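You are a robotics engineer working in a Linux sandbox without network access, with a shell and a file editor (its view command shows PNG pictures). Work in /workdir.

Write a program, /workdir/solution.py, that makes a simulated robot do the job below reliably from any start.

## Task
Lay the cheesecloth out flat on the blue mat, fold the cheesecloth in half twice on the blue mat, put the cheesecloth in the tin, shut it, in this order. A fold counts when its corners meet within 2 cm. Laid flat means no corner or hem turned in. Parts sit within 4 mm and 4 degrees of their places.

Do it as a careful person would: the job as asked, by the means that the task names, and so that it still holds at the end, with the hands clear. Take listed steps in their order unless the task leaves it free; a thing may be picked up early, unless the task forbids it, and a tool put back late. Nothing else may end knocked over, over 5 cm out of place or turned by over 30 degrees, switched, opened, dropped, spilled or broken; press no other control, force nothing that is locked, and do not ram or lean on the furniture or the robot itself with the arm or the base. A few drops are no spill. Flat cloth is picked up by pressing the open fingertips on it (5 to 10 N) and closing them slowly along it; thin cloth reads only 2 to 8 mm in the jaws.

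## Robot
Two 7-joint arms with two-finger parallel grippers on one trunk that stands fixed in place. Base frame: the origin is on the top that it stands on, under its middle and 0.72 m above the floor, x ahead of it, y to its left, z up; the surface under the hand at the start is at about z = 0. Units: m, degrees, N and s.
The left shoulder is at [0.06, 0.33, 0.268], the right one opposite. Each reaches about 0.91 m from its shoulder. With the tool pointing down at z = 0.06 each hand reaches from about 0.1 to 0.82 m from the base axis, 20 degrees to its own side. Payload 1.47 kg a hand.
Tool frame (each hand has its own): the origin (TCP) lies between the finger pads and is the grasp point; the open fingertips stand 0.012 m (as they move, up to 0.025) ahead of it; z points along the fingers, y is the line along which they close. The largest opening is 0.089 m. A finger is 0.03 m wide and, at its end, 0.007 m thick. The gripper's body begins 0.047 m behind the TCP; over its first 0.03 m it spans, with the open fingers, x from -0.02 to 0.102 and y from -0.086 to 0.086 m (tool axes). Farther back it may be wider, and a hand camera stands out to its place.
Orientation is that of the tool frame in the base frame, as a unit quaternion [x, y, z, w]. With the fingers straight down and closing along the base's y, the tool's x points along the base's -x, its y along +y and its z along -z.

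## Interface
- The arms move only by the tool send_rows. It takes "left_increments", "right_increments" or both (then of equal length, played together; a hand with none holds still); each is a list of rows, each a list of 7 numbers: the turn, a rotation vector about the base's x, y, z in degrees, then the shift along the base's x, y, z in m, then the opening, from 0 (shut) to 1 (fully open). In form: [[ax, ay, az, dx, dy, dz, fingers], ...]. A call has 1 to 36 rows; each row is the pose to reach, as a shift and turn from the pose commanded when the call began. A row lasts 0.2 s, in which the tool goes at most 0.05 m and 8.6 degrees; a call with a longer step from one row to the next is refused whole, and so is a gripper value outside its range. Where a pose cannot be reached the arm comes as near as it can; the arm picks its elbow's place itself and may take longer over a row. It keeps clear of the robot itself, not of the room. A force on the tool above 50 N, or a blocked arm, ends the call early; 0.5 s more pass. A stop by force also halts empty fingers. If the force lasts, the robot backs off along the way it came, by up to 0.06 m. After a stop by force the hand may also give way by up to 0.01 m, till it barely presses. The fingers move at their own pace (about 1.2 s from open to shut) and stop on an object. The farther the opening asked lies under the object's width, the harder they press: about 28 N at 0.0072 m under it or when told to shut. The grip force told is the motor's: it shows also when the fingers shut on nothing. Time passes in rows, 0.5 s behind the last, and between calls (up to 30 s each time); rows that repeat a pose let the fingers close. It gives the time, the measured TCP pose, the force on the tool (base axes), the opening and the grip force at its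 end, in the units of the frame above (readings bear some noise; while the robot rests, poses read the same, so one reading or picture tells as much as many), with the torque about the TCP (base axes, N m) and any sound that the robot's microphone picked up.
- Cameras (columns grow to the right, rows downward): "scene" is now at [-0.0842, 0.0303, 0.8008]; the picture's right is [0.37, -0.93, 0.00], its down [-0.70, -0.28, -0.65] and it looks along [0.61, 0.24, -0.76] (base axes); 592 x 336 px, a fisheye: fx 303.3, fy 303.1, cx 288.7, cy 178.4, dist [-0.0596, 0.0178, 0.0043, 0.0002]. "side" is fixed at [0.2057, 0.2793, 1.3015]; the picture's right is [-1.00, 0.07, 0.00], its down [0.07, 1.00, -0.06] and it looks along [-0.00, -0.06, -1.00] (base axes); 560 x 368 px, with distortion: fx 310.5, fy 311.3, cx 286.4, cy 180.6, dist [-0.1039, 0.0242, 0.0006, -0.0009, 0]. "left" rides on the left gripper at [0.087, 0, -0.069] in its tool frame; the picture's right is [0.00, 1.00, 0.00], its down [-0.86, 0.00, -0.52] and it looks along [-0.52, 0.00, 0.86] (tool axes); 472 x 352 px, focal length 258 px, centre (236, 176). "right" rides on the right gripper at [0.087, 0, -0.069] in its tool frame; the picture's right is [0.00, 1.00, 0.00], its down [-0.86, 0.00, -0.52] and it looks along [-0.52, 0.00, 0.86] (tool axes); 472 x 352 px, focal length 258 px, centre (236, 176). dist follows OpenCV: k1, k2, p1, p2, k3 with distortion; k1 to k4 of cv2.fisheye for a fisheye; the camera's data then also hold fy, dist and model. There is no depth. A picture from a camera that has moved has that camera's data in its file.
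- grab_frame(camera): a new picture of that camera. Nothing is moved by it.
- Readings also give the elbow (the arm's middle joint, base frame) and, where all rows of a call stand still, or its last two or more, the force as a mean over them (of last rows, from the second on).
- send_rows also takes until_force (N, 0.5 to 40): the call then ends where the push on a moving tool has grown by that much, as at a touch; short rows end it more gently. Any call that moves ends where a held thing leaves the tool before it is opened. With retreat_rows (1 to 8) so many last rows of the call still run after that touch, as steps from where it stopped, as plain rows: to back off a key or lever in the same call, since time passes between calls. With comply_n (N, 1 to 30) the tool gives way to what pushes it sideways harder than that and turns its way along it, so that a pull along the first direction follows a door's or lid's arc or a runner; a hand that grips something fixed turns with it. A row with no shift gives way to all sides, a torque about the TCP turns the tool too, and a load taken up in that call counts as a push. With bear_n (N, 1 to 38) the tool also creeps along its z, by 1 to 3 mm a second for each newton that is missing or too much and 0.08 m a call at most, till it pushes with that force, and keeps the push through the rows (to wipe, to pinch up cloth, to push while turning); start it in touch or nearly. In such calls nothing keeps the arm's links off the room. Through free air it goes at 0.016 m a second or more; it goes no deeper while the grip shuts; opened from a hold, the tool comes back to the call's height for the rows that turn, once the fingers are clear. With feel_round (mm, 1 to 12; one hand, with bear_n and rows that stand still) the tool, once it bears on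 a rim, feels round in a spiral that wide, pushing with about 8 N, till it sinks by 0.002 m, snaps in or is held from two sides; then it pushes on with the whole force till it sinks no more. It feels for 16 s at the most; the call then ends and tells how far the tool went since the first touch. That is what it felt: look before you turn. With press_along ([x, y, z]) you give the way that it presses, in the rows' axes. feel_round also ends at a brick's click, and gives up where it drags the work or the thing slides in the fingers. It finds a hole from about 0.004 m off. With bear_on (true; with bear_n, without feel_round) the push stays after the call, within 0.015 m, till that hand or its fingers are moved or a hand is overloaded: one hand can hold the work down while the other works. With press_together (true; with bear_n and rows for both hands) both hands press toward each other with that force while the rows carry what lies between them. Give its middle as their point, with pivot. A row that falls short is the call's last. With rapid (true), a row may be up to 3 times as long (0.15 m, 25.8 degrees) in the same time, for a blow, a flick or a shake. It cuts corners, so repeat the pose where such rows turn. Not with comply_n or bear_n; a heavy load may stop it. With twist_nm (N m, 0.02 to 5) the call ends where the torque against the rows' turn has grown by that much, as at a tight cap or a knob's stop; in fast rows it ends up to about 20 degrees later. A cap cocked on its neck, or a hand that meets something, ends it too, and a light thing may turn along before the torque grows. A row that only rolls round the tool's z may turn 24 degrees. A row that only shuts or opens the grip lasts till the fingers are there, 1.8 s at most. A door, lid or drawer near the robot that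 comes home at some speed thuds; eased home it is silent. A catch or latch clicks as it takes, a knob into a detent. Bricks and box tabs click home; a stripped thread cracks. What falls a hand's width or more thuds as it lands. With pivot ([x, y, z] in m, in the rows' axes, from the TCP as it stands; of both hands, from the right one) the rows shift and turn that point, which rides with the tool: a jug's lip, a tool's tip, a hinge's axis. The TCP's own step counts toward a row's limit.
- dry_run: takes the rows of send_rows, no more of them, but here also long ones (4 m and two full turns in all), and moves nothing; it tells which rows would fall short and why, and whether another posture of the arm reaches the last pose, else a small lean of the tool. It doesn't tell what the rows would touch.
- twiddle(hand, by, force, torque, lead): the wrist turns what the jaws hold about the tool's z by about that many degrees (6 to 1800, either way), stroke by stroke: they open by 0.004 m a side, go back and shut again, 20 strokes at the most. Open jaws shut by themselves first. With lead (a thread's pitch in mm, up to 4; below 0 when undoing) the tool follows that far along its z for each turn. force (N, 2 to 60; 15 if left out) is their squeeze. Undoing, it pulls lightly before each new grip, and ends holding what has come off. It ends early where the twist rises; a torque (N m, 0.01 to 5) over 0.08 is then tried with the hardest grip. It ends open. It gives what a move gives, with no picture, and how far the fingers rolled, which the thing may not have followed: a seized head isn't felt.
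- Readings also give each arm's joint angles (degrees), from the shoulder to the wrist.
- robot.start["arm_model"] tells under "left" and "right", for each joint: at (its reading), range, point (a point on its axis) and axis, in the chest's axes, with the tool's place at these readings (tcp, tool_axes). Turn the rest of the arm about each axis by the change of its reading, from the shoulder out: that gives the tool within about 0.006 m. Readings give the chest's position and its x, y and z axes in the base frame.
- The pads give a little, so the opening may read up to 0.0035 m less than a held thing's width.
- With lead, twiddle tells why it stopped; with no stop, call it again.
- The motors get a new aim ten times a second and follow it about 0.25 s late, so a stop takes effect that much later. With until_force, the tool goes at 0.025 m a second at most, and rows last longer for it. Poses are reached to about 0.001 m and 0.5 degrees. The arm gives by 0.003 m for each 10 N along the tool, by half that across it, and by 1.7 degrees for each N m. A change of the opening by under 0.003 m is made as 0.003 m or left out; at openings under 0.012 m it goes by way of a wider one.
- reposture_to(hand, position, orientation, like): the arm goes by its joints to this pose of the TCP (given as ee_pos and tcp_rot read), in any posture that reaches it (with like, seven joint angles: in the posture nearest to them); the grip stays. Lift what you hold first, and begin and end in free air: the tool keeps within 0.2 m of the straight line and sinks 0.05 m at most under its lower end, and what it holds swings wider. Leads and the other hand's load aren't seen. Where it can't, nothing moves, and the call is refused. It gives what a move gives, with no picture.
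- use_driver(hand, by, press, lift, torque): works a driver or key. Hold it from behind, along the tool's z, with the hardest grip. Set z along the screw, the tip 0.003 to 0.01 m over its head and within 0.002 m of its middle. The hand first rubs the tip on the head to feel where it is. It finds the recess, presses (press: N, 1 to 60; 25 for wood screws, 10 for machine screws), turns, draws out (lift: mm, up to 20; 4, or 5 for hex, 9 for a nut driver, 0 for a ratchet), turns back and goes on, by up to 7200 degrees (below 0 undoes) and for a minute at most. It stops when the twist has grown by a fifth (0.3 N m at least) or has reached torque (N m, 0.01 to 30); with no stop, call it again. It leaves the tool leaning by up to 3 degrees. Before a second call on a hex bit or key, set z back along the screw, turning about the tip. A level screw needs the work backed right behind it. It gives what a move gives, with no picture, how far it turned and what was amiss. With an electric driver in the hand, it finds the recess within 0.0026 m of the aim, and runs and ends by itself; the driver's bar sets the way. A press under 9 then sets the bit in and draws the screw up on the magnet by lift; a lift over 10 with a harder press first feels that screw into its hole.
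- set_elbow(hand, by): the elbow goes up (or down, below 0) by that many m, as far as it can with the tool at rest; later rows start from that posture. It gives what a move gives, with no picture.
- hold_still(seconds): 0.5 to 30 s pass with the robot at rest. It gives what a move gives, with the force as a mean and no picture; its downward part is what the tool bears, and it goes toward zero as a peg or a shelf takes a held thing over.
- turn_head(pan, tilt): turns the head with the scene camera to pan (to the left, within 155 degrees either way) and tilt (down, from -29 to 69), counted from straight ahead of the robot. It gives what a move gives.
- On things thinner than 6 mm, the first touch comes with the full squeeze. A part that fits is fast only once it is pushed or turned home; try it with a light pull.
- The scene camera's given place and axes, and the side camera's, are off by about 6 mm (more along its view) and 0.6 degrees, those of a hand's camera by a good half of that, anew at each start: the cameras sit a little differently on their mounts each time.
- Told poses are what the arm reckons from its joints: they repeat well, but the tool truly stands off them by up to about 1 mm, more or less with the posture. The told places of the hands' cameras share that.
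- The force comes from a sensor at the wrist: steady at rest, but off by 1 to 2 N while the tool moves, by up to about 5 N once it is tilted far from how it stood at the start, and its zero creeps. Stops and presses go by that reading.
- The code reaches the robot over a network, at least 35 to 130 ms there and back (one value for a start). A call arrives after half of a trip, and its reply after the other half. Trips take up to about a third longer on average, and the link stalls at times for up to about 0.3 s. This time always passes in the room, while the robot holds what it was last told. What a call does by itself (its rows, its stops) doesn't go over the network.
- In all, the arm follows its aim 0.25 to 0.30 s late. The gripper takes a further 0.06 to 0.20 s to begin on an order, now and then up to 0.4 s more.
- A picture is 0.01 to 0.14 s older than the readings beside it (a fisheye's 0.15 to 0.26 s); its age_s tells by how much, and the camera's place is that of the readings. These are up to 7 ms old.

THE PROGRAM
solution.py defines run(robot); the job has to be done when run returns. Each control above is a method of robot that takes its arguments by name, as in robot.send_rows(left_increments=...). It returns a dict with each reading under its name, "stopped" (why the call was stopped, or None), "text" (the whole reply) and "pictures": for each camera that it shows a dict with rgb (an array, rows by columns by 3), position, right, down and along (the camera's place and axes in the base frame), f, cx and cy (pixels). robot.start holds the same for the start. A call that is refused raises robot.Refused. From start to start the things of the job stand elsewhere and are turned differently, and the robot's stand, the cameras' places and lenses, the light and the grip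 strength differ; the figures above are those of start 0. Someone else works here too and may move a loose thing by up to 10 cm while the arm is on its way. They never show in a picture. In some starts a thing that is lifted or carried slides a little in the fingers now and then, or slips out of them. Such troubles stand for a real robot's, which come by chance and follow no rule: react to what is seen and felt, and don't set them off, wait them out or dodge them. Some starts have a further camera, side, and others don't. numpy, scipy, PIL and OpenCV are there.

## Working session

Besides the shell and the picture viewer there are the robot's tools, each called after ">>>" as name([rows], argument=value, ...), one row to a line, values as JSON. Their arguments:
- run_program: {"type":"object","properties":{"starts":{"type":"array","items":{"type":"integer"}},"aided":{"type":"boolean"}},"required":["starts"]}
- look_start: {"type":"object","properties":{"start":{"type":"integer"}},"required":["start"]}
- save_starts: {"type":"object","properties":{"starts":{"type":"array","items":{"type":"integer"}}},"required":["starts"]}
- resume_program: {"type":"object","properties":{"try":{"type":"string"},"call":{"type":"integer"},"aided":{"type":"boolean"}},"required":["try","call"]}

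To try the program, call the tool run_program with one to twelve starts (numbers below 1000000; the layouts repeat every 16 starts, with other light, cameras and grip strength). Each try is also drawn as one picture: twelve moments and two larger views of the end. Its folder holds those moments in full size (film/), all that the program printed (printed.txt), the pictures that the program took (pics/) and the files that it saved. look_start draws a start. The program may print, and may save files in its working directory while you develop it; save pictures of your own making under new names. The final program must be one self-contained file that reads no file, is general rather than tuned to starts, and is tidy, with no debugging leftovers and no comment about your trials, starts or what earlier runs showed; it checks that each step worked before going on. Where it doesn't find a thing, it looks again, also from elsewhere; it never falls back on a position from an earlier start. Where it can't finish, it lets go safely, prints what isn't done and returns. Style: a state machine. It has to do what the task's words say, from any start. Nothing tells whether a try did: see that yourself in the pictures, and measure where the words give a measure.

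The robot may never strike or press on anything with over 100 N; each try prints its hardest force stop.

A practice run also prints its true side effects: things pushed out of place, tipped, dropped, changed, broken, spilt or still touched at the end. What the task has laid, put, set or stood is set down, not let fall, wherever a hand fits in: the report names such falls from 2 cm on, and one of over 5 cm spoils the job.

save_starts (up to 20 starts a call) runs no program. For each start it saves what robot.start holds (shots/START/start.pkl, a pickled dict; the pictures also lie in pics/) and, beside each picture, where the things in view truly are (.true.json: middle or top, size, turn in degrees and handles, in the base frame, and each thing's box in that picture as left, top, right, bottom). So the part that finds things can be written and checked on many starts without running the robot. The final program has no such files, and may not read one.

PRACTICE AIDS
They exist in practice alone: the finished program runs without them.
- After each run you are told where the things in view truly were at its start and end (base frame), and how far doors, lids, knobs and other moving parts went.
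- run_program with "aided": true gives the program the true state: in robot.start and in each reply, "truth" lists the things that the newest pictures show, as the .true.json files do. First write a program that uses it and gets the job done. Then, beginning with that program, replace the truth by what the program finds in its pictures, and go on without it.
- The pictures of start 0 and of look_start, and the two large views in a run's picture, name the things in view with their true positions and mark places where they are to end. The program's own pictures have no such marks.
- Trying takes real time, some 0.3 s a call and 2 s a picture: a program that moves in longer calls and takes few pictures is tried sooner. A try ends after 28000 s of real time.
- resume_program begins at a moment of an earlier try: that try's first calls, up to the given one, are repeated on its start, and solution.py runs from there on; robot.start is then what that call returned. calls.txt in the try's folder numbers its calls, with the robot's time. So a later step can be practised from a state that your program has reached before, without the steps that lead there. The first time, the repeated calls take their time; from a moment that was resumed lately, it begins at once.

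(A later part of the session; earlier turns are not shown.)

```bash
cd /workdir; cat src/c_see.py
```

```text
# ---------------------------------------------------------------- seeing

CLOTH_BLUE, METAL_BLUE = 0.2, 0.36          # how much bluer than the wood they are


def project(camera, points):
    """Where points of the base frame fall in the picture of a hand's camera."""
    offset = np.asarray(points, float) - camera['position']
    depth = np.maximum(offset @ camera['along'], 1e-6)
    return np.stack([camera['cx'] - 0.5 + camera['f'] * (offset @ camera['right']) / depth,
                     camera['cy'] - 0.5 + camera['f'] * (offset @ camera['down']) / depth], -1)


def on_level(camera, pixels, level):
    """Where the rays through pixels meet a level."""
    rays = np.c_[(pixels + 0.5 - [camera['cx'], camera['cy']]) / camera['f'], np.ones(len(pixels))] \
        @ np.array([camera['right'], camera['down'], camera['along']])
    eye = np.asarray(camera['position'])
    return eye[:2] + rays[:, :2] * ((level - eye[2]) / rays[:, 2])[:, None]


def remounted(camera, error):
    """The camera's data, corrected by a shift and a turn in its own axes."""
    axes = np.array([camera['right'], camera['down'], camera['along']]).T
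    right, down, along = (axes @ Rotation.from_rotvec(error[3:]).as_matrix()).T
    return {**camera, 'position': camera['position'] + axes @ error[:3], 'right': right, 'down': down, 'along': along}


def blueness(rgb):
    """A measure of hue that shade does not change: least on wood, more on cloth and metal, most on the mat."""
    logs = np.log(cv2.GaussianBlur(rgb.astype(np.float32), (0, 0), 0.7) + 4)
    return logs[..., 2] - 0.5 * (logs[..., 0] + logs[..., 1])


def disc(radius):
    return cv2.getStructuringElement(cv2.MORPH_ELLIPSE, (2 * radius + 1, 2 * radius + 1))


def opened(mask, radius):
    return cv2.morphologyEx(mask.astype(np.uint8), cv2.MORPH_OPEN, disc(radius)) > 0


def grown(mask, radius):
    return cv2.dilate(mask.astype(np.uint8), disc(radius)) > 0


def largest(mask):
    labels, count = ndimage.label(mask)
    return labels == 1 + np.bincount(labels.ravel())[1:].argmax() if count else mask


def unhidden(camera):
    """The pixels that show neither the hand's own fingers nor the feet of the arms and the head."""
    value = camera['rgb'].max(2)
    free = np.zeros(value.shape, np.uint8)
    free[2:-2, 2:-2] = 1
    dark = value < 0.42 * np.percentile(value, 75)
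    dark[:205] = False
    labels, _ = ndimage.label(opened(dark, 2))
    free[grown(np.isin(labels, np.setdiff1d(labels[-12:], [0])), 4)] = 0
    ring = np.array([unit(a) for a in range(0, 360, 20)])
    posts = [(SHOULDER[h], radius, top) for h in HANDS for radius, top in ((0.066, 0.012), (0.05, 0.2))]
    for middle, radius, top in posts + [(np.array([-0.01, 0.0]), 0.075, 0.12)]:
        points = np.array([[*(middle + radius * d), z] for d in ring for z in (0, top)])
        points = points[(points - camera['position']) @ camera['along'] > 0.02]
        if len(points) > 2:
            cv2.fillConvexPoly(free, cv2.convexHull(project(camera, points).round().astype(np.int32)), 0)
    return free


class TopView:
    """A picture redrawn as from straight above on one level, in cells of 1 mm: rows run along x, columns along y.
    Its blueness is counted from that of the wood."""
    CELL = 0.001

    def __init__(self, camera, wood, level, low, high, edge_x=np.inf):
        self.origin = np.array(low, float)
        self.x, self.y = np.meshgrid(*(np.arange(a, b, self.CELL) for a, b in zip(low, high)), indexing='ij')
        self.pixels = project(camera, np.stack([self.x, self.y, np.full_like(self.x, level)], -1)).astype(np.float32)
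        eye = camera['position']
        on_table = eye[0] + (self.x - eye[0]) * eye[2] / (eye[2] - level) < edge_x
        self.seen = (self.warp(unhidden(camera).astype(np.float32)) > 0.99) & on_table
        blue = blueness(camera['rgb']) - wood
        glaring_cloth = (camera['rgb'][..., 0] > 244) & (blue < min(METAL_BLUE, -wood) - 0.03)
        self.blue = self.warp(np.where(glaring_cloth, np.minimum(blue, CLOTH_BLUE), blue))
        self.light = self.warp(np.log(cv2.GaussianBlur(camera['rgb'].astype(np.float32).mean(2), (0, 0), 0.8) + 4))

    def offsets(self, place, yaw):
        """How far each cell lies from a place, along a heading and to the left of it."""
        return [(self.x - place[0]) * way[0] + (self.y - place[1]) * way[1] for way in (unit(yaw), unit(yaw + 90))]

    def warp(self, image):
        return cv2.remap(image, self.pixels[..., 0], self.pixels[..., 1], cv2.INTER_LINEAR)

    def place(self, cells):
        return self.origin + np.asarray(cells, float)[..., ::-1] * self.CELL

    def cell(self, places):
        return ((np.asarray(places) - self.origin) / self.CELL)[..., ::-1]

    def sample(self, image, places):
        cells = self.cell(places)
        return ndimage.map_coordinates(image.astype(np.float32), [cells[..., 1], cells[..., 0]], order=1)

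    def outline(self, mask):
        """The edge of a mask as points 1 mm apart, anticlockwise."""
        contours = cv2.findContours(mask.astype(np.uint8), cv2.RETR_EXTERNAL, cv2.CHAIN_APPROX_NONE)[0]
        points = ndimage.gaussian_filter1d(self.place(max(contours, key=len)[:, 0]), 1.2, axis=0, mode='wrap')
        if cross(points, np.roll(points, -1, 0)).sum() < 0:
            points = points[::-1]
        points = np.vstack([points, points[:1]])
        along = np.r_[0, np.cumsum(np.linalg.norm(np.diff(points, axis=0), axis=1))]
        steps = np.arange(0, along[-1], self.CELL)
        return np.stack([np.interp(steps, along, points[:, k]) for k in (0, 1)], 1)


@dataclass
class Box:
    """A rectangle seen from above; its length runs along its yaw."""
    middle: np.ndarray
    yaw: float
    length: float
    width: float
    top: float = 0.0

    def corner_toward(self, way):
        axes = unit(self.yaw) * self.length / 2, unit(self.yaw + 90) * self.width / 2
        return self.middle + sum(axis * np.sign(axis @ way) for axis in axes)


def blobs(view, mask):
    """The smallest box round each part of a mask."""
    for contour in cv2.findContours(mask.astype(np.uint8), cv2.RETR_EXTERNAL, cv2.CHAIN_APPROX_SIMPLE)[0]:
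        a, b, c, _ = view.place(cv2.boxPoints(cv2.minAreaRect(contour)))
        short, long = sorted((b - a, c - b), key=length)
        yield Box((a + c) / 2, heading(long), length(long), length(short))


def fit_line(points):
    middle = points.mean(0)
    way = np.linalg.svd(points - middle, full_matrices=False)[2][0]
    return middle, way if way @ (points[-1] - points[0]) > 0 else -way


def meet(a, b):
    return a[0] + a[1] * cross(b[0] - a[0], b[1]) / cross(a[1], b[1])


@dataclass
class Corner:
    """A corner of the cloth's outline. Its hems run from the tip; the second lies anticlockwise of the first."""
    tip: np.ndarray
    hems: tuple
    runs: tuple = (0.0, 0.0)        # how far each hem stays straight
    score: float = 0.0              # near 1 for a true corner that lies flat, less for the end of a fold

    @property
    def angle(self):
        return math.degrees(math.atan2(cross(*self.hems), self.hems[0] @ self.hems[1]))

    @property
    def out(self):
        return -direction(self.hems[0] + self.hems[1])


def straight_run(points):
    """How many of the points lie on a line from the first on."""
    count = 10
    while count < len(points):
        middle, way = fit_line(points[:count + 2])
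        if np.abs(cross(points[:count + 2] - middle, way)).max() > 0.0012 + 0.00002 * count:
            break
        count += 2 + count // 20
    return count


class Cloth:
    """The cloth in one view: its outline and the corners of that."""

    def __init__(self, view, mask):
        self.view, self.mask, self.edge = view, mask, view.outline(mask)
        self.area = mask.sum() * view.CELL ** 2
        self.middle = np.array([view.x[mask].mean(), view.y[mask].mean()])
        self.in_sight = view.sample(ndimage.distance_transform_edt(view.seen) * view.CELL, self.edge) > 0.005
        self.corners = sorted(self.find_corners(), key=lambda corner: -corner.score)

    @classmethod
    def find(cls, view, bluest=0.45):
        """The largest patch of the cloth's hue; bluest is where it ends against a bluer ground."""
        core = largest(opened((view.blue > 0.13) & (view.blue < 0.255) & view.seen, 4))
        if core.sum() < 2500:
            return None
        labels, _ = ndimage.label(opened((view.blue > 0.10) & (view.blue < bluest) & view.seen, 2) & grown(core, 12))
        return cls(view, ndimage.binary_fill_holes(labels == np.bincount(labels[core]).argmax()))

    def box(self):
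        return max(blobs(self.view, self.mask), key=lambda box: box.length)

    def crease(self):
        """The length of the longest dark line well inside the outline: the edge of a layer that lies awry."""
        light = self.view.light
        dip = cv2.medianBlur(((light - 3) * 80).clip(0, 255).astype(np.uint8), 21) / 80 + 3 - light
        inner = ndimage.distance_transform_edt(self.mask & self.view.seen) * self.view.CELL > 0.024
        return max((line.length for line in blobs(self.view, grown((dip > 0.07) & inner, 1))), default=0.0)

    def bluntest(self):
        """The corner of the box that the outline stays farthest from: the outline's nearest point, and the step from that to the corner."""
        box = self.box()
        corners = [box.corner_toward(unit(box.yaw + turn)) for turn in range(45, 360, 90)]
        nearest = [self.edge[np.linalg.norm(self.edge - corner, axis=1).argmin()] for corner in corners]
        return max(((point, corner - point) for point, corner in zip(nearest, corners)), key=lambda pair: length(pair[1]))

    def rim(self, place, out):
        """Where the outline ends, going out along the line through a place."""
        ahead = self.edge[np.abs(cross(self.edge - place, out)) < 0.015]
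        if not len(ahead):
            raise Setback('the cloth is not where it was')
        return place + out * ((ahead - place) @ out).max()

    def by_corner(self, place, end, side, inset):
        """On the end of the cloth that is at a place, the point that far in from one side."""
        return self.rim(self.rim(place - 0.03 * end, side) - inset * side, end)

    def tip_toward(self, way):
        return self.edge[np.argmax(self.edge @ way)]

    def find_corners(self):
        edge, count = self.edge, len(self.edge)
        before, after = edge - np.roll(edge, 9, 0), np.roll(edge, -9, 0) - edge
        bend = np.degrees(np.arctan2(cross(before, after), (before * after).sum(1)))
        for i in np.flatnonzero((bend > 38) & (bend == ndimage.maximum_filter1d(bend, 19, mode='wrap')) & self.in_sight):
            sides = [edge[(i + sign * np.arange(4, min(420, count // 2))) % count] for sign in (1, -1)]
            runs = [straight_run(side) for side in sides]
            lines = [fit_line(side[:min(run, 36)]) for side, run in zip(sides, runs)]
            corner = Corner(edge[i], (lines[0][1], lines[1][1]), tuple((run + 4) * 0.001 for run in runs))
            if 25 < corner.angle < 140:
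                corner.tip = meet(*lines)
                blunt = np.linalg.norm(edge - corner.tip, axis=1).min()
                corner.score = min(1, min(corner.runs) / 0.035) \
                    * math.exp(-((corner.angle - 90) / 18) ** 2 - (max(0, blunt - 0.0025) / 0.002) ** 2)
                yield corner

    def corner_toward(self, way, reach=0.025):
        """The best corner at the cloth's far end in a direction; where there is none, one made up at that end."""
        end = self.tip_toward(way)
        there = [c for c in self.corners if (end - c.tip) @ way < reach and c.score > 0.08]
        return there[0] if there else Corner(end, (unit(heading(way) + 135), unit(heading(way) - 135)))


def mat_rim(camera):
    """The pixels, to a fraction, at which the mat borders on the table, and the blueness of that wood."""
    blue, free = blueness(camera['rgb']), unhidden(camera) > 0
    core = largest(opened((blue > 0.28) & free, 2))
    around = grown(core, 10) & ~grown(core, 6) & free
    if core.sum() < 4000 or not around.any():
        return np.zeros((0, 2)), 0.0
    wood = float(np.median(blue[around & (blue < np.percentile(blue[around], 15) + 0.09)]))
    mat = ndimage.binary_fill_holes((blue > (wood + np.median(blue[core])) / 2) & grown(core, 3))
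    bare = (np.abs(blue - wood) < 0.1) & free
    rim = mat & grown(~mat, 1) & ~grown(opened(~(bare | grown(mat, 4)), 1) | ~free, 6)
    contrast = cv2.GaussianBlur(camera['rgb'][..., 2].astype(np.float32) - camera['rgb'][..., 0], (0, 0), 1.0)
    sides = [cv2.blur(contrast * m, (17, 17))[rim] / cv2.blur(m.astype(np.float32), (17, 17))[rim].clip(1e-3)
             for m in (~grown(~mat, 3), bare & ~grown(mat, 3))]
    slope = np.stack(np.gradient(contrast)[::-1], -1)[rim]
    steps = ((sides[0] + sides[1]) / 2 - contrast[rim]) / (slope ** 2).sum(1).clip(1.0)
    return np.argwhere(rim)[:, ::-1] + slope * steps[:, None], wood


def fit_mat(sightings, low, high):
    """From the mat's rim as one camera saw it from several sides: the mat's extent and the error of that camera's mount."""
    def misses(x):
        found = [x[4:] / MOUNT_PLAY]
        for camera, pixels in sightings:
            true = remounted(camera, x[4:])
            gaps = []
            for side in range(4):
                facing = (true['position'][side % 2] - x[side]) * (1 if side > 1 else -1) > 0
                gaps.append(on_level(true, pixels[::3], 0.0 if facing else MAT_TOP)[:, side % 2] - x[side])
            found.append(np.take_along_axis(np.array(gaps), np.abs(gaps).argmin(0)[None], 0)[0] / 0.002)
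        return np.concatenate(found)

    x = optimize.least_squares(misses, np.r_[low, high, np.zeros(6)], loss='cauchy', f_scale=2, x_scale=0.003).x
    return x[:2], x[2:4], x[4:]


def fit_metal(view, guess):
    """Fits a square to the outline of a metal thing against the wood or the mat; None unless most of its sides show."""
    square = guess
    for reach in (0.02, 0.007):
        offsets, points, sides = np.arange(reach, -reach, -0.0005), [], []
        for side in range(4):
            out, along = unit(square.yaw + 90 * side), unit(square.yaw + 90 * side + 90)
            for share in np.linspace(-0.42, 0.42, 25):
                line = square.middle + along * square.length * share + out * (square.length / 2 + offsets[:, None])
                blue, seen = view.sample(view.blue, line), view.sample(view.seen, line) > 0.99
                metal, ground = (blue > 0.15) & (blue < 0.75), (blue < 0.08) | (blue > 0.9)
                steps = np.flatnonzero(ground[:-12] & ~metal[6:-6] & metal[7:-5] & metal[12:]) + 6
                steps = [i for i in steps if seen[i - 6:i + 6].all()]
                if steps:
                    points.append(line[min(steps, key=lambda i: abs(offsets[i]))])
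                    sides.append(side)
        if (np.bincount(sides, minlength=4) >= 6).sum() < 3:
            return None
        points, sides = np.array(points), np.array(sides)

        def misses(x):
            angles = np.radians(x[2] + 90 * sides)
            return ((points - x[:2]) * np.c_[np.cos(angles), np.sin(angles)]).sum(1) - x[3] / 2

        fit = optimize.least_squares(misses, [*square.middle, square.yaw, square.length], loss='cauchy', f_scale=0.001,
                                     x_scale=[1, 1, 500, 1])
        square = Box(fit.x[:2], fit.x[2], fit.x[3], fit.x[3])
    return square if (np.abs(fit.fun) < 0.002).sum() > 40 else None


class Scene:
    """Finds the things of the job with the hands' cameras."""

    def __init__(self, body):
        self.body = body
        self.mount = {hand: np.zeros(6) for hand in HANDS}
        self.wood = {}
        self.mat_low = self.mat_high = self.edge_x = None

    def camera(self, hand):
        return remounted(self.body.picture(hand), self.mount[hand])

    def look(self, hand, point, height, yaws=None):
        self.body.go(hand, self.body.view_pose(hand, np.asarray(point, float), height, yaws))
        return self.camera(hand)

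    def find_mat(self):
        for point in ((0.32, 0.15), (0.35, 0.28), (0.35, -0.05), (0.22, 0.12)):
            camera = self.look('right', point, 0.45, [-180, -135])
            rim, wood = mat_rim(camera)
            if len(rim) > 100:
                low, high = np.percentile(on_level(camera, rim, MAT_TOP), [1, 99], axis=0)
                if (high - low).min() > CLOTH_SIDE:
                    self.mat_low, self.mat_high = low, high
                    return camera, rim, wood
        raise Setback('the mat is not in sight')

    def calibrate(self, hand, first=None):
        """Looks at the mat from several sides, which tells how the camera truly sits on its hand."""
        self.mount[hand] = np.zeros(6)
        if first is None:
            camera = self.look(hand, (self.mat_low + self.mat_high) / 2 + [0.06, 0], 0.42, [-180])
            first = camera, *mat_rim(camera)
        sightings, self.wood[hand] = [first[:2]], first[2]
        corner = np.array([self.mat_high[0], self.mat_low[1]])
        for offset, yaw in (((-0.04, 0.03), -100), ((-0.02, 0.11), -180), ((-0.04, 0.03), -260)):
            camera = self.look(hand, corner + offset, 0.21, [yaw])
            sightings.append((camera, mat_rim(camera)[0]))
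        if min(len(rim) for _, rim in sightings) < 60:
            raise Setback('the rim of the mat is not in sight')
        low, high, error = fit_mat(sightings, self.mat_low, self.mat_high)
        if np.abs(error / MOUNT_PLAY).max() > 5:
            raise Setback('the pictures of the mat do not agree')
        self.mount[hand], self.mat_low, self.mat_high = error, low, high

    def find_table_edge(self, camera):
        view = TopView(camera, self.wood['right'], 0.0, [self.mat_high[0] + 0.008, self.mat_low[1]], self.mat_high + [0.1, 0])
        wooden = ((np.abs(view.blue) < 0.1) & view.seen).sum(1) > 0.5 * view.seen.sum(1)
        first = np.argmax(wooden)
        self.edge_x = view.x[first + np.argmin(np.r_[wooden[first:-1], False]), 0]

    def view(self, hand, camera, level, low, high):
        return TopView(camera, self.wood[hand], level, low, high, self.edge_x - 0.002)

    def cloth(self, hand, camera, level=MAT_TOP + 0.001):
        """The cloth, if it shows on the mat or to the right of it."""
        return Cloth.find(self.view(hand, camera, level, (0.0, self.mat_low[1] - 0.42), (self.edge_x, self.mat_high[1] + 0.03)))

    def cloth_in_tin(self, camera, tin):
        view = self.view('left', camera, 0.012, tin.middle - 0.16, tin.middle + 0.16)
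        view.seen &= np.abs(view.offsets(tin.middle, tin.yaw)).max(0) < TIN_SIDE / 2 - 0.014
        return Cloth.find(view, 0.26)

    def cloth_beyond(self, camera, place, out):
        """Whether cloth lies on the mat from a place outward."""
        view = self.view('left', camera, MAT_TOP + 0.001, place - 0.07, place + 0.07)
        along, across = view.offsets(place, heading(out))
        cloth = opened((view.blue > 0.1) & (view.blue < 0.3) & view.seen, 3)
        return (cloth & (along > -0.015) & (along < 0.04) & (np.abs(across) < 0.03)).sum() > 300

    def shelf_view(self, camera, level):
        """The table to the left of the mat."""
        return self.view('left', camera, level, (-0.25, self.mat_high[1] - 0.2), (self.edge_x, self.mat_high[1] + 0.55))

    def search(self, name, points, spot):
        """Looks over the points in turn till spot finds a thing, then measures it from straight above."""
        for point in points:
            for _ in range(3):
                try:
                    camera = self.look('left', point, 0.38, [-90, -135, -180, -45, -225])
                except Setback:
                    break
                rough, exact = spot(camera)
                if rough is None:
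                    break
                if exact is not None and length(exact.middle - point) < 0.04:
                    return exact
                point = (exact or rough).middle
        raise Setback(f'the {name} is not in sight')

    def spot_tin(self, camera):
        view = self.shelf_view(camera, TIN_RIM)
        metal = ndimage.binary_fill_holes((view.blue > 0.15) & view.seen)
        bars = [bar.middle for bar in self.bars(view)]
        boxes = [box for box in blobs(view, opened(metal & ~grown(view.blue > 0.55, 3), 6))
                 if 0.1 < box.width and box.length < 0.26 and all(length(bar - box.middle) > 0.1 for bar in bars)]
        if not boxes:
            return None, None
        rough = max(boxes, key=lambda box: box.width)
        return rough, self.measure_tin(view, rough)

    @staticmethod
    def measure_tin(view, rough):
        tin = fit_metal(view, Box(rough.middle, wrap(rough.yaw, 90), TIN_SIDE, TIN_SIDE))
        return tin if tin and abs(tin.length - TIN_SIDE) < 0.007 else None

    def follow_tin(self, camera, last):
        """The tin in a picture that shows it in part, sought from its last place outward."""
        view, steps = self.shelf_view(camera, TIN_RIM), np.arange(-4, 5) * 0.025
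        for shift in sorted((np.array([x, y]) for x in steps for y in steps), key=length):
            tin = self.measure_tin(view, replace(last, middle=last.middle + shift))
            if tin:
                return tin
        return None

    @staticmethod
    def bars(view):
        """Blue patches as small as the lid's handle."""
        return [box for box in blobs(view, opened((view.blue > 0.6) & view.seen, 2))
                if 0.06 < box.length < 0.11 and 0.008 < box.width < 0.04]

    def spot_lid(self, camera):
        """The lid, with its yaw along its handle; its height follows from how large it looks."""
        bars = self.bars(self.shelf_view(camera, LID_TOP + 0.012))
        if not bars:
            return None, None
        for level in (LID_TOP, LID_SHUT):
            bar = (self.bars(self.shelf_view(camera, level + 0.012)) or bars)[0]
            lid = fit_metal(self.shelf_view(camera, level), Box(bar.middle, bar.yaw, LID_SIDE, LID_SIDE))
            if lid:
                eye, scale = camera['position'], (LID_SIDE + 0.001) / lid.length
                top = eye[2] + (level - eye[2]) * scale
                if abs(top - level) < 0.02:
                    return bar, Box(eye[:2] + (lid.middle - eye[:2]) * scale, lid.yaw, LID_SIDE, LID_SIDE, top)
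        return bars[0], None

    def beside_mat(self, *offsets):
        return [np.array([self.mat_high[0], self.mat_high[1]]) + offset for offset in offsets]

    def find_tin(self, last=None):
        points = self.beside_mat((-0.12, 0.15), (-0.15, 0.3), (-0.3, 0.22))
        return self.search('tin', ([last.middle] if last else []) + points, self.spot_tin)

    def find_lid(self, last=None):
        points = self.beside_mat((-0.42, 0.22), (-0.3, 0.32), (-0.12, 0.15), (-0.1, 0.32), (-0.15, -0.05))
        return self.search('lid', ([last.middle] if last else []) + points, self.spot_lid)
```

```bash
cd /workdir; sed -n 1,420p src/d_job.py
```

```text
# ---------------------------------------------------------------- handling cloth

PINCH = 0.45            # the opening from which flat cloth is pinched up
PINCH_AT = 0.032        # the middle of a pinch at a corner, along the hem that the jaws close along ...
PINCH_IN = 0.012        # ... and in from that hem
DIAGONAL_SPAN = 0.338   # the least distance of hands that hold opposite corners taut
HEM_SPAN = 0.207        # that of hands at the two ends of a hem
STRIP_TAKE = 0.04       # how much of the strip's end the jaws take in
GATHER_AT = 0.022       # how far behind the packet's loose corners the middle of the jaws closes
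SIDES = {'left': 1, 'right': -1}


@dataclass
class Spot:
    """Where to pinch: the place, the way in which the jaws close, the yaw that suits best,
    the heading in which the cloth leaves the hand, and whether that is surely at a corner."""
    place: np.ndarray
    way: np.ndarray
    suits: float
    leaves: float
    cornered: bool = False

    @classmethod
    def at_corner(cls, corner, hem, along=PINCH_AT):
        """A pinch that closes along the corner's first (0) or second (1) hem."""
        way = corner.hems[hem]
        return cls(corner.tip + way * along + corner.hems[1 - hem] * PINCH_IN, way,
                   heading(way) + (90 if hem else -90), heading(-corner.out), corner.score > 0.5)


class Fingers:
    """Takes hold of cloth, carries it and lets it go."""

    def __init__(self, body, scene):
        self.body, self.scene = body, scene
        self.twist = {}         # for a hand that holds cloth: its yaw less the heading in which the cloth leaves it ...
        self.cornered = {}      # ... and whether it surely holds a corner

    def holds(self, hand):
        return self.body.grip[hand] == 0 and self.body.gap(hand) > 0.0012

    def check_hold(self, hands):
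        for hand in hands:
            if not self.holds(hand):
                raise Setback(f'the {hand} hand holds no cloth')

    @staticmethod
    def jaw_yaw(hand, place, way, suits):
        yaws = [wrist_yaw(hand, place, heading(way) + turn) for turn in (90, -90)]
        return min((y for y in yaws if abs(y - azimuth(hand, place) + 180) < 165), key=lambda y: abs(wrap(y - suits)))

    @staticmethod
    def on_edge(pose):
        """Where the tool leans across its jaws, it is the lower edges of the fingertips that are to stand on their place."""
        across = pose.lean @ unit(pose.yaw)
        return pose.moved(0.014 * np.sign(round(across)) * np.r_[unit(pose.yaw), math.sin(math.radians(across))])

    def pinch_pose(self, hand, spot):
        yaw = self.jaw_yaw(hand, spot.place, spot.way, spot.suits)
        return self.on_edge(self.body.eased(hand, [*spot.place, MAT_TOP + 0.004], yaw, unit(yaw), spare=0.4))

    def rub(self, ways, start, end, force, tilt=lambda opening: 0):
        """Bears on the cloth with the fingertips and changes their opening slowly. For each hand, ways points to the finger
        that stays in place, if one does; tilt gives, for an opening, how many degrees the tool is to lean that way."""
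        openings = np.linspace(start, end, max(4, round(abs(end - start) * 18)) + 1)
        openings = [start, start, *(o for o in openings if not 0 < o < 0.14), end]
        rows = {}
        for hand, way in ways.items():
            here = self.body.pose(hand)
            rows[hand] = [Pose.tips_at(here.tips + np.r_[way * (start - o) * JAW / 2, 0], here.yaw, here.lean + way * (tilt(o) - tilt(start)))
                          for o in openings]
        self.body.play(rows, dict.fromkeys(ways, np.array(openings)), bear_n=force)

    def pinch(self, spots):
        """Pinches up one layer at each hand's spot; tells whether all hands hold."""
        body = self.body
        poses = {hand: self.pinch_pose(hand, spot) for hand, spot in spots.items()}
        for hand, spot in spots.items():
            self.twist[hand], self.cornered[hand] = poses[hand].yaw - spot.leaves, spot.cornered
        body.hover(poses, PINCH)
        body.move(poses, speed=0.12)
        self.rub(dict.fromkeys(poses, np.zeros(2)), PINCH, 0.0, 7)
        body.move({hand: pose.moved(0.025 * UP) for hand, pose in poses.items()})
        return all(map(self.holds, poses))

    def moved_by(self, place, out):
        """A last look from close by: how far the cloth's edge lies from the place where it was seen before."""
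        cloth = self.scene.cloth('left', self.scene.camera('left'))
        shift = cloth and cloth.rim(place, out) - place
        if cloth is None or length(shift) > 0.012:
            raise Setback('the cloth is not where it was')
        return shift

    def scoop(self, spots, leans):
        """Takes two layers by their edge: one fingertip pins them, the other slides along the mat and pushes the edge up to it.
        The spots lie on that edge. Gives the hands' poses."""
        body, wide = self.body, (STRIP_TAKE + 0.006) / JAW

        def tilt(opening):
            """What keeps one fingertip on the mat while the other stands on the layers."""
            return math.degrees(math.atan2(0.0022, max(opening * JAW, 0.008) + 0.005))

        def astride(hand, edge):
            spot = spots[hand]
            yaw, lean = self.jaw_yaw(hand, edge, spot.way, spot.suits), tilt(wide) * spot.way + leans.get(hand, 0)
            return self.on_edge(Pose.tips_at([*(edge + spot.way * (STRIP_TAKE - wide * JAW / 2)), MAT_TOP + 0.007], yaw, lean))

        body.hover({hand: astride(hand, spot.place) for hand, spot in spots.items()}, wide)
        shift = self.moved_by(spots['left'].place, -spots['left'].way)
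        poses = {hand: astride(hand, spot.place + shift) for hand, spot in spots.items()}
        body.move({hand: [pose.moved(0.03 * UP), pose] for hand, pose in poses.items()}, speed=0.1)
        self.rub({hand: spot.way for hand, spot in spots.items()}, wide, 0.0, 14, tilt)
        return {hand: body.pose(hand) for hand in spots}

    def gather(self, box, out, tip):
        """Takes all layers by their corner: the fingertips stand on the mat on either side of it and push its hems together."""
        body, corner = self.body, box.corner_toward(out)
        pose = Pose.tips_at([*(corner - out * GATHER_AT), MAT_TOP + 0.008], wrist_yaw('left', corner, heading(out) + 180))
        body.hover({'left': pose}, 1.0)
        self.moved_by(tip, out)
        body.move({'left': pose}, speed=0.1)
        self.rub({'left': np.zeros(2)}, 1.0, 0.0, 10)
        return {'left': body.pose('left')}

    def check_layers(self, taken, way, thickest, opening, toward=(0, 0)):
        """Lifts what was taken a little. Where a layer stays behind on the mat, or the edge is rolled up in the jaws, it lays it back."""
        def lifted(inward, up):
            return {hand: pose.moved(np.r_[inward * way, up]) for hand, pose in taken.items()}

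        rolled = max(map(self.body.gap, taken)) > thickest
        if not rolled:
            self.body.move({hand: [lifted(0.005, 0.02)[hand], lifted(0.04, 0.055)[hand]] for hand in taken}, speed=0.1)
            if all(map(self.holds, taken)) and not self.scene.cloth_beyond(self.scene.camera('left'), taken['left'].tips[:2], -way):
                return
            self.body.move({hand: lifted(0.0, 0.02)[hand] for hand in taken}, speed=0.06)
        self.body.move(lifted(0.0, 0.006), speed=0.06)
        self.release(taken, opening, toward)
        raise Setback('the edge has rolled up' if rolled else 'a layer was missed')

    def smooth(self, tip, out, force):
        """Flattens the packet's loose corners: one fingertip pins them behind their tip, the other strokes outward and bears on that."""
        body = self.body
        pin = tip - 0.046 * out
        pose = body.eased('left', [*pin, 0.013], wrist_yaw('left', pin, heading(out) + 90), lean=3 * out, spare=0.4)
        body.move({'left': body.pose('left').moved((0.06 - body.pose('left').tips[2]) * UP)})
        body.move({'left': pose.moved(0.045 * UP)}, grips={'left': 0.0}, wait=2)
        body.move({'left': pose}, speed=0.06)
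        self.rub({'left': -out}, 0.0, 0.46, 10, lambda opening: np.interp(opening, [0.36, 0.46], [0, 7]))
        self.rub({'left': -out}, 0.46, 0.46, force)
        body.withdraw(['left'])

    def knead(self, hand, pin, out, openings):
        """Pins the cloth with one fingertip; the other rubs out from there, back, and out again, to these openings."""
        body, yaw = self.body, self.jaw_yaw(hand, pin, out, self.body.pose(hand).yaw)
        pose = self.on_edge(body.eased(hand, [*pin, MAT_TOP + 0.0045], yaw, unit(yaw), spare=0.3))
        body.hover({hand: pose}, 0.0, 0.04)
        body.set_grips({hand: 0.0})
        body.move({hand: pose}, speed=0.08)
        for start, end in zip([0.0, *openings], openings):
            self.rub({hand: -out}, start, end, 7)
        body.withdraw([hand])

    def yaw_for(self, hand, leaves, *places):
        """The yaw at which the cloth leaves a hand with that heading, as far as the wrist allows at all the places."""
        bearings = [azimuth(hand, place) for place in places]
        low, high = max(bearings) - 335, min(bearings) - 25
        return float(np.clip((low + high) / 2 + wrap(leaves + self.twist[hand] - (low + high) / 2), low, high))

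    def abreast(self, x, y, z, span, yaws, way=None):
        """Poses for both hands, side by side."""
        return {h: self.body.eased(h, [x, y + sign * span / 2, z], yaws[h], way) for h, sign in SIDES.items()}

    def carry(self, *stages, **options):
        self.body.move({hand: [stage[hand] for stage in stages] for hand in stages[0]}, may_lean=True, **options)
        self.check_hold(stages[0])

    def stretch(self, most):
        """Draws the hands apart till the cloth between them is taut; gives their distance."""
        body = self.body
        here = {hand: body.pose(hand) for hand in HANDS}
        way = direction(here['left'].tips - here['right'].tips)
        body.move({h: here[h].moved(sign * way * most / 2) for h, sign in SIDES.items()}, speed=0.025, may_lean=True, until_force=2.5)
        self.check_hold(HANDS)
        return length(body.pose('left').tips - body.pose('right').tips)

    def release(self, hands, opening=0.55, toward=(0, 0)):
        """Opens the jaws clear of the table. With toward, only the finger on that side moves."""
        body, rows = self.body, {}
        shares = np.array([0.25, 0.5, 0.75, 1, 1, 1])
        for hand in hands:
            here = body.pose(hand)
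            shift = np.r_[toward, abs(here.rot.apply([0, 1, 0])[2])] * opening * JAW / 2
            rows[hand] = [here.moved(shift * share) for share in shares]
        body.play(rows, dict.fromkeys(hands, shares * opening))

    def let_go(self, hands):
        self.release(hands)
        self.body.withdraw(hands)


# ---------------------------------------------------------------- the job

HEAP, LAID, FOLDED_ONCE, FOLDED_TWICE, STOWED, SHUT = range(6)
STEPS = ('lay the cloth out flat', 'fold it once', 'fold it again', 'put it in the tin', 'shut the tin')


class Job:
    """The state machine: each state does one step and returns the next state."""
    MOST_SETBACKS = 24

    def __init__(self, robot):
        self.body = Body(robot)
        self.scene = Scene(self.body)
        self.fingers = Fingers(self.body, self.scene)
        self.stage = HEAP                   # how far the job has come, unless the next look shows otherwise
        self.surveyed = False
        self.cloth_at = self.cloth = self.tin = self.lid = self.lid_place = None
        self.lid_hold = None                # while the lid is held: the fingertips' height over it and the tool's lean
        self.holder = None                  # the hand from which the cloth hangs while it is drawn out
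        self.loose_end = None               # where the corners of a cloth that is still folded are known to lie
        self.handovers = self.misses = self.mends = 0

    def run(self):
        state, setbacks = self.survey, 0
        while state:
            try:
                state = state()
            except Setback as setback:
                print(f'{state.__name__}: {setback}')
                setbacks += 1
                state = self.recover if setbacks < self.MOST_SETBACKS else self.give_up

    # ---- looking

    def survey(self):
        """Finds the mat and the table's edge, and calibrates both cameras on the mat."""
        body, scene = self.body, self.scene
        body.park('left')
        first = scene.find_mat()
        body.elbow_limit = scene.mat_high[0] - 0.58
        scene.calibrate('right', first)
        scene.find_table_edge(remounted(first[0], scene.mount['right']))
        body.park('right')
        scene.calibrate('left')
        self.cloth_at = np.array([scene.edge_x - 0.2, scene.mat_low[1] - 0.17])
        self.surveyed = True
        return self.assess

    def see_cloth(self, hand, point, height, yaws=None):
        cloth = self.scene.cloth(hand, self.scene.look(hand, point, height, yaws))
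        if cloth is None:
            raise Setback('the cloth is not in sight')
        return cloth

    def find_cloth(self):
        """The whole cloth as seen from above, looking first where it was left."""
        scene, seen = self.scene, None
        height = {HEAP: 0.36, LAID: 0.42, FOLDED_ONCE: 0.34, FOLDED_TWICE: 0.28}[self.stage]
        for point in (self.cloth_at, (scene.mat_low + scene.mat_high) / 2, (scene.edge_x - 0.2, -0.15)):
            for more in (0.0, 0.03):
                hand = 'left' if point[1] > (0.26 if self.stage < FOLDED_ONCE else 0.05) else 'right'
                self.body.park(OTHER[hand])
                with suppress(Setback):
                    seen = scene.cloth(hand, scene.look(hand, point, height + more, [-180, -135, -225] if self.stage == HEAP else [-180])) or seen
                if seen is None or seen.in_sight.all():
                    break
                point = seen.middle
            if seen:
                return seen
        return None

    def on_mat(self, cloth):
        return ((cloth.edge > self.scene.mat_low - 0.02) & (cloth.edge < self.scene.mat_high + 0.025)).all()

    def square_tips(self):
        """The cloth's near left, near right, far right and far left corners."""
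        yaw = wrap(self.cloth.box().yaw, 90)
        return np.array([self.cloth.tip_toward(unit(yaw + turn)) for turn in (135, -135, -45, 45)])

    def assess(self):
        """Checks the last step by the cloth's shape; a cloth that is not as it should be is laid out anew."""
        cloth = self.cloth = self.find_cloth()
        if cloth is None:
            return self.fetch_back
        self.cloth_at, box = cloth.middle, cloth.box()
        if self.on_mat(cloth) and cloth.area > 0.92 * box.length * box.width and cloth.crease() < 0.05:
            if cloth.area > 0.96 * CLOTH_SIDE ** 2 and abs(wrap(box.yaw, 90)) < 20 and length(cloth.bluntest()[1]) < 0.017:
                self.stage = LAID
                return self.fold_once
            if self.stage == FOLDED_ONCE and -0.008 < box.length - CLOTH_SIDE < 0.014 and -0.003 < box.width - CLOTH_SIDE / 2 < 0.014:
                return self.fold_twice
            if self.stage == FOLDED_TWICE and box.length < CLOTH_SIDE / 2 + 0.02 and box.width > CLOTH_SIDE / 2 - 0.012 \
                    and cloth.crease() < 0.012:
                return self.stow
        if self.stage == LAID and self.mends < 4 and self.on_mat(cloth) and cloth.area > 0.75 * CLOTH_SIDE ** 2:
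            return self.mend
        if self.stage != HEAP:
            self.stage = HEAP
            raise Setback('the cloth does not lie as it should')
        return self.take_heap

    # ---- laying out

    @staticmethod
    def corner_spot(hand, corner):
        """The right hand takes a corner at its tip. The left one takes it some way along a hem,
        so that the cloth will fold a little off its diagonal."""
        if hand == 'right':
            return Spot.at_corner(corner, 1)
        return replace(Spot.at_corner(corner, 1, float(np.clip(corner.runs[1] - 0.03, PINCH_AT, 0.06))), suits=-160)

    def take_heap(self):
        """Takes hold of the heap, by a corner if one shows. After a miss it tries the next best spot."""
        cloth = self.cloth
        corners = sorted(cloth.corners, key=lambda c: -c.score * min(sum(c.runs), 0.2) * length(c.tip - cloth.middle))
        corners = [corner for corner in corners if corner.score > 0.05]
        if self.loose_end is not None:
            corners.insert(0, cloth.corner_toward(direction(self.loose_end - cloth.middle)))
        spots = [{hand: self.corner_spot(hand, corner) for hand in HANDS} for corner in corners]
        spots += [dict.fromkeys(HANDS, Spot((cloth.middle + 3 * cloth.tip_toward(unit(way))) / 4, unit(way), -180, way + 180))
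                  for way in (0, -90, 90, 180)]
        options = [[(hand, spot[hand]) for hand in ('right', 'left') if self.within_reach(hand, spot[hand])] for spot in spots]
        options = [hands[0] for hands in options if hands]
        if not options:
            raise Setback('the cloth lies out of reach')
        hand, spot = options[self.misses % len(options)]
        self.misses += 1
        self.body.park(OTHER[hand])
        if not self.fingers.pinch({hand: spot}):
            raise Setback('the heap was missed')
        self.holder, self.loose_end, self.handovers, self.misses = hand, None, 0, 0
        return self.draw_out

    def within_reach(self, hand, spot):
        place = spot.place
        if not (0.15 < place[0] < self.scene.edge_x - 0.012 and place[1] < self.scene.mat_high[1] - 0.02
                and 0.22 < length(place - SHOULDER[hand]) < 0.74 and length(place - SHOULDER[OTHER[hand]]) > 0.2):
            return False
        try:
            return self.body.easy(hand, self.fingers.pinch_pose(hand, spot).moved(0.05 * UP), 0.2)
        except Setback:
            return False

    def draw_out(self):
        """Lets the cloth hang from one hand and draws it out on the table; its farthest corner trails behind."""
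        body, fingers, hand = self.body, self.fingers, self.holder
        x, side = float(np.clip(self.scene.edge_x - 0.15, 0.32, 0.38)), SIDES[hand]
        end = self.scene.mat_low[1] + (0.32 if hand == 'left' else -0.28)
        start = end - 0.48 * side
        here, yaw = body.pose(hand), fingers.yaw_for(hand, -90 * side, (x, start), (x, end))
        top = body.eased(hand, [x, start, 0.36], yaw)
        between = here.tips * 0.6 + top.tips * 0.4
        rising = body.eased(hand, [*between[:2], min(between[2] + 0.08, 0.35)], (here.yaw + yaw) / 2)
        fingers.carry({hand: rising}, {hand: top}, wait=2)
        fingers.carry(*({hand: body.eased(hand, [x, y, z], yaw)} for y, z in ((start + 0.33 * side, 0.05), (end, 0.025))), speed=0.18)
        return self.take_trailing_corner

    def take_second(self, hand, point, yaws, choose):
        """Looks, and pinches the spot that choose picks; tries again where the fingers come up empty."""
        for _ in range(3):
            spot = choose(self.see_cloth(hand, point, 0.3, yaws))
            self.fingers.check_hold([OTHER[hand]])
            if length(spot.place - self.body.pose(OTHER[hand]).tips[:2]) < 0.17:
                self.cloth_at, self.loose_end = spot.place, spot.place
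                raise Setback('the cloth has not opened out')
            if self.fingers.pinch({hand: spot}):
                return
            self.body.withdraw([hand])
        raise Setback('the corner was missed')

    def take_trailing_corner(self):
        """Takes that corner too. Unless the hands then hold the ends of a diagonal, the one with the poorer hold lets go."""
        body, fingers, first = self.body, self.fingers, self.holder
        second, held = OTHER[first], body.pose(first).tips[:2]

        def trailing(cloth):
            farthest = cloth.edge[np.argmax(np.linalg.norm(cloth.edge - held, axis=1))]
            return self.corner_spot(second, cloth.corner_toward(direction(farthest - held)))

        self.take_second(second, held - [0, 0.3 * SIDES[first]], [-180, -180 + 45 * SIDES[second]], trailing)
        span = float(np.clip(length(body.pose(second).tips[:2] - held), 0.2, 0.3))
        fingers.carry(fingers.abreast(0.38, self.aside(), 0.26, span, self.facing_yaws()))
        span = fingers.stretch(0.42 - span)
        right_suits = abs(wrap(fingers.twist['right'] - 135)) < 30
        if right_suits and span > DIAGONAL_SPAN:
            return self.halve
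        self.handovers += 1
        if self.handovers > 6:
            raise Setback('no two opposite corners were found')
        keep_right = right_suits and fingers.cornered['right'] and span > CLOTH_SIDE - 0.01 and self.handovers % 3
        self.holder = 'right' if keep_right else second
        fingers.let_go([OTHER[self.holder]])
        body.park(OTHER[self.holder])
        return self.draw_out

    def aside(self):
        """The y at which the triangle is laid, its side corner clear of the mat's rim."""
        return min(0.0, self.scene.mat_low[1] - 0.03)

    def facing_yaws(self):
        return {h: self.fingers.yaw_for(h, -90 * side, *((x, self.aside() + 0.18 * side) for x in (0.18, self.scene.edge_x)))
                for h, side in SIDES.items()}

    def halve(self):
        """Lays the cloth down as a triangle, one side corner standing out toward the robot."""
        body, fingers, edge_x = self.body, self.fingers, self.scene.edge_x
        start, end, y, yaws = max(0.175, edge_x - 0.31), edge_x - 0.025, self.aside(), self.facing_yaws()
        span = length(body.pose('left').tips - body.pose('right').tips) - 0.015
        fingers.carry(fingers.abreast(start, y, 0.26, span, yaws), wait=2)
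        fingers.carry(fingers.abreast(start + 0.16, y, 0.07, span, yaws), fingers.abreast(end, y, 0.012, span, yaws), speed=0.15)
        fingers.let_go(['left'])
        return self.take_side_corner

    def take_side_corner(self):
        held = self.body.pose('right').tips[:2]
        self.take_second('left', held + [-0.15, 0.17], [-180, -135, -225], lambda cloth: Spot.at_corner(cloth.corner_toward(unit(180)), 0))
        return self.lay
```

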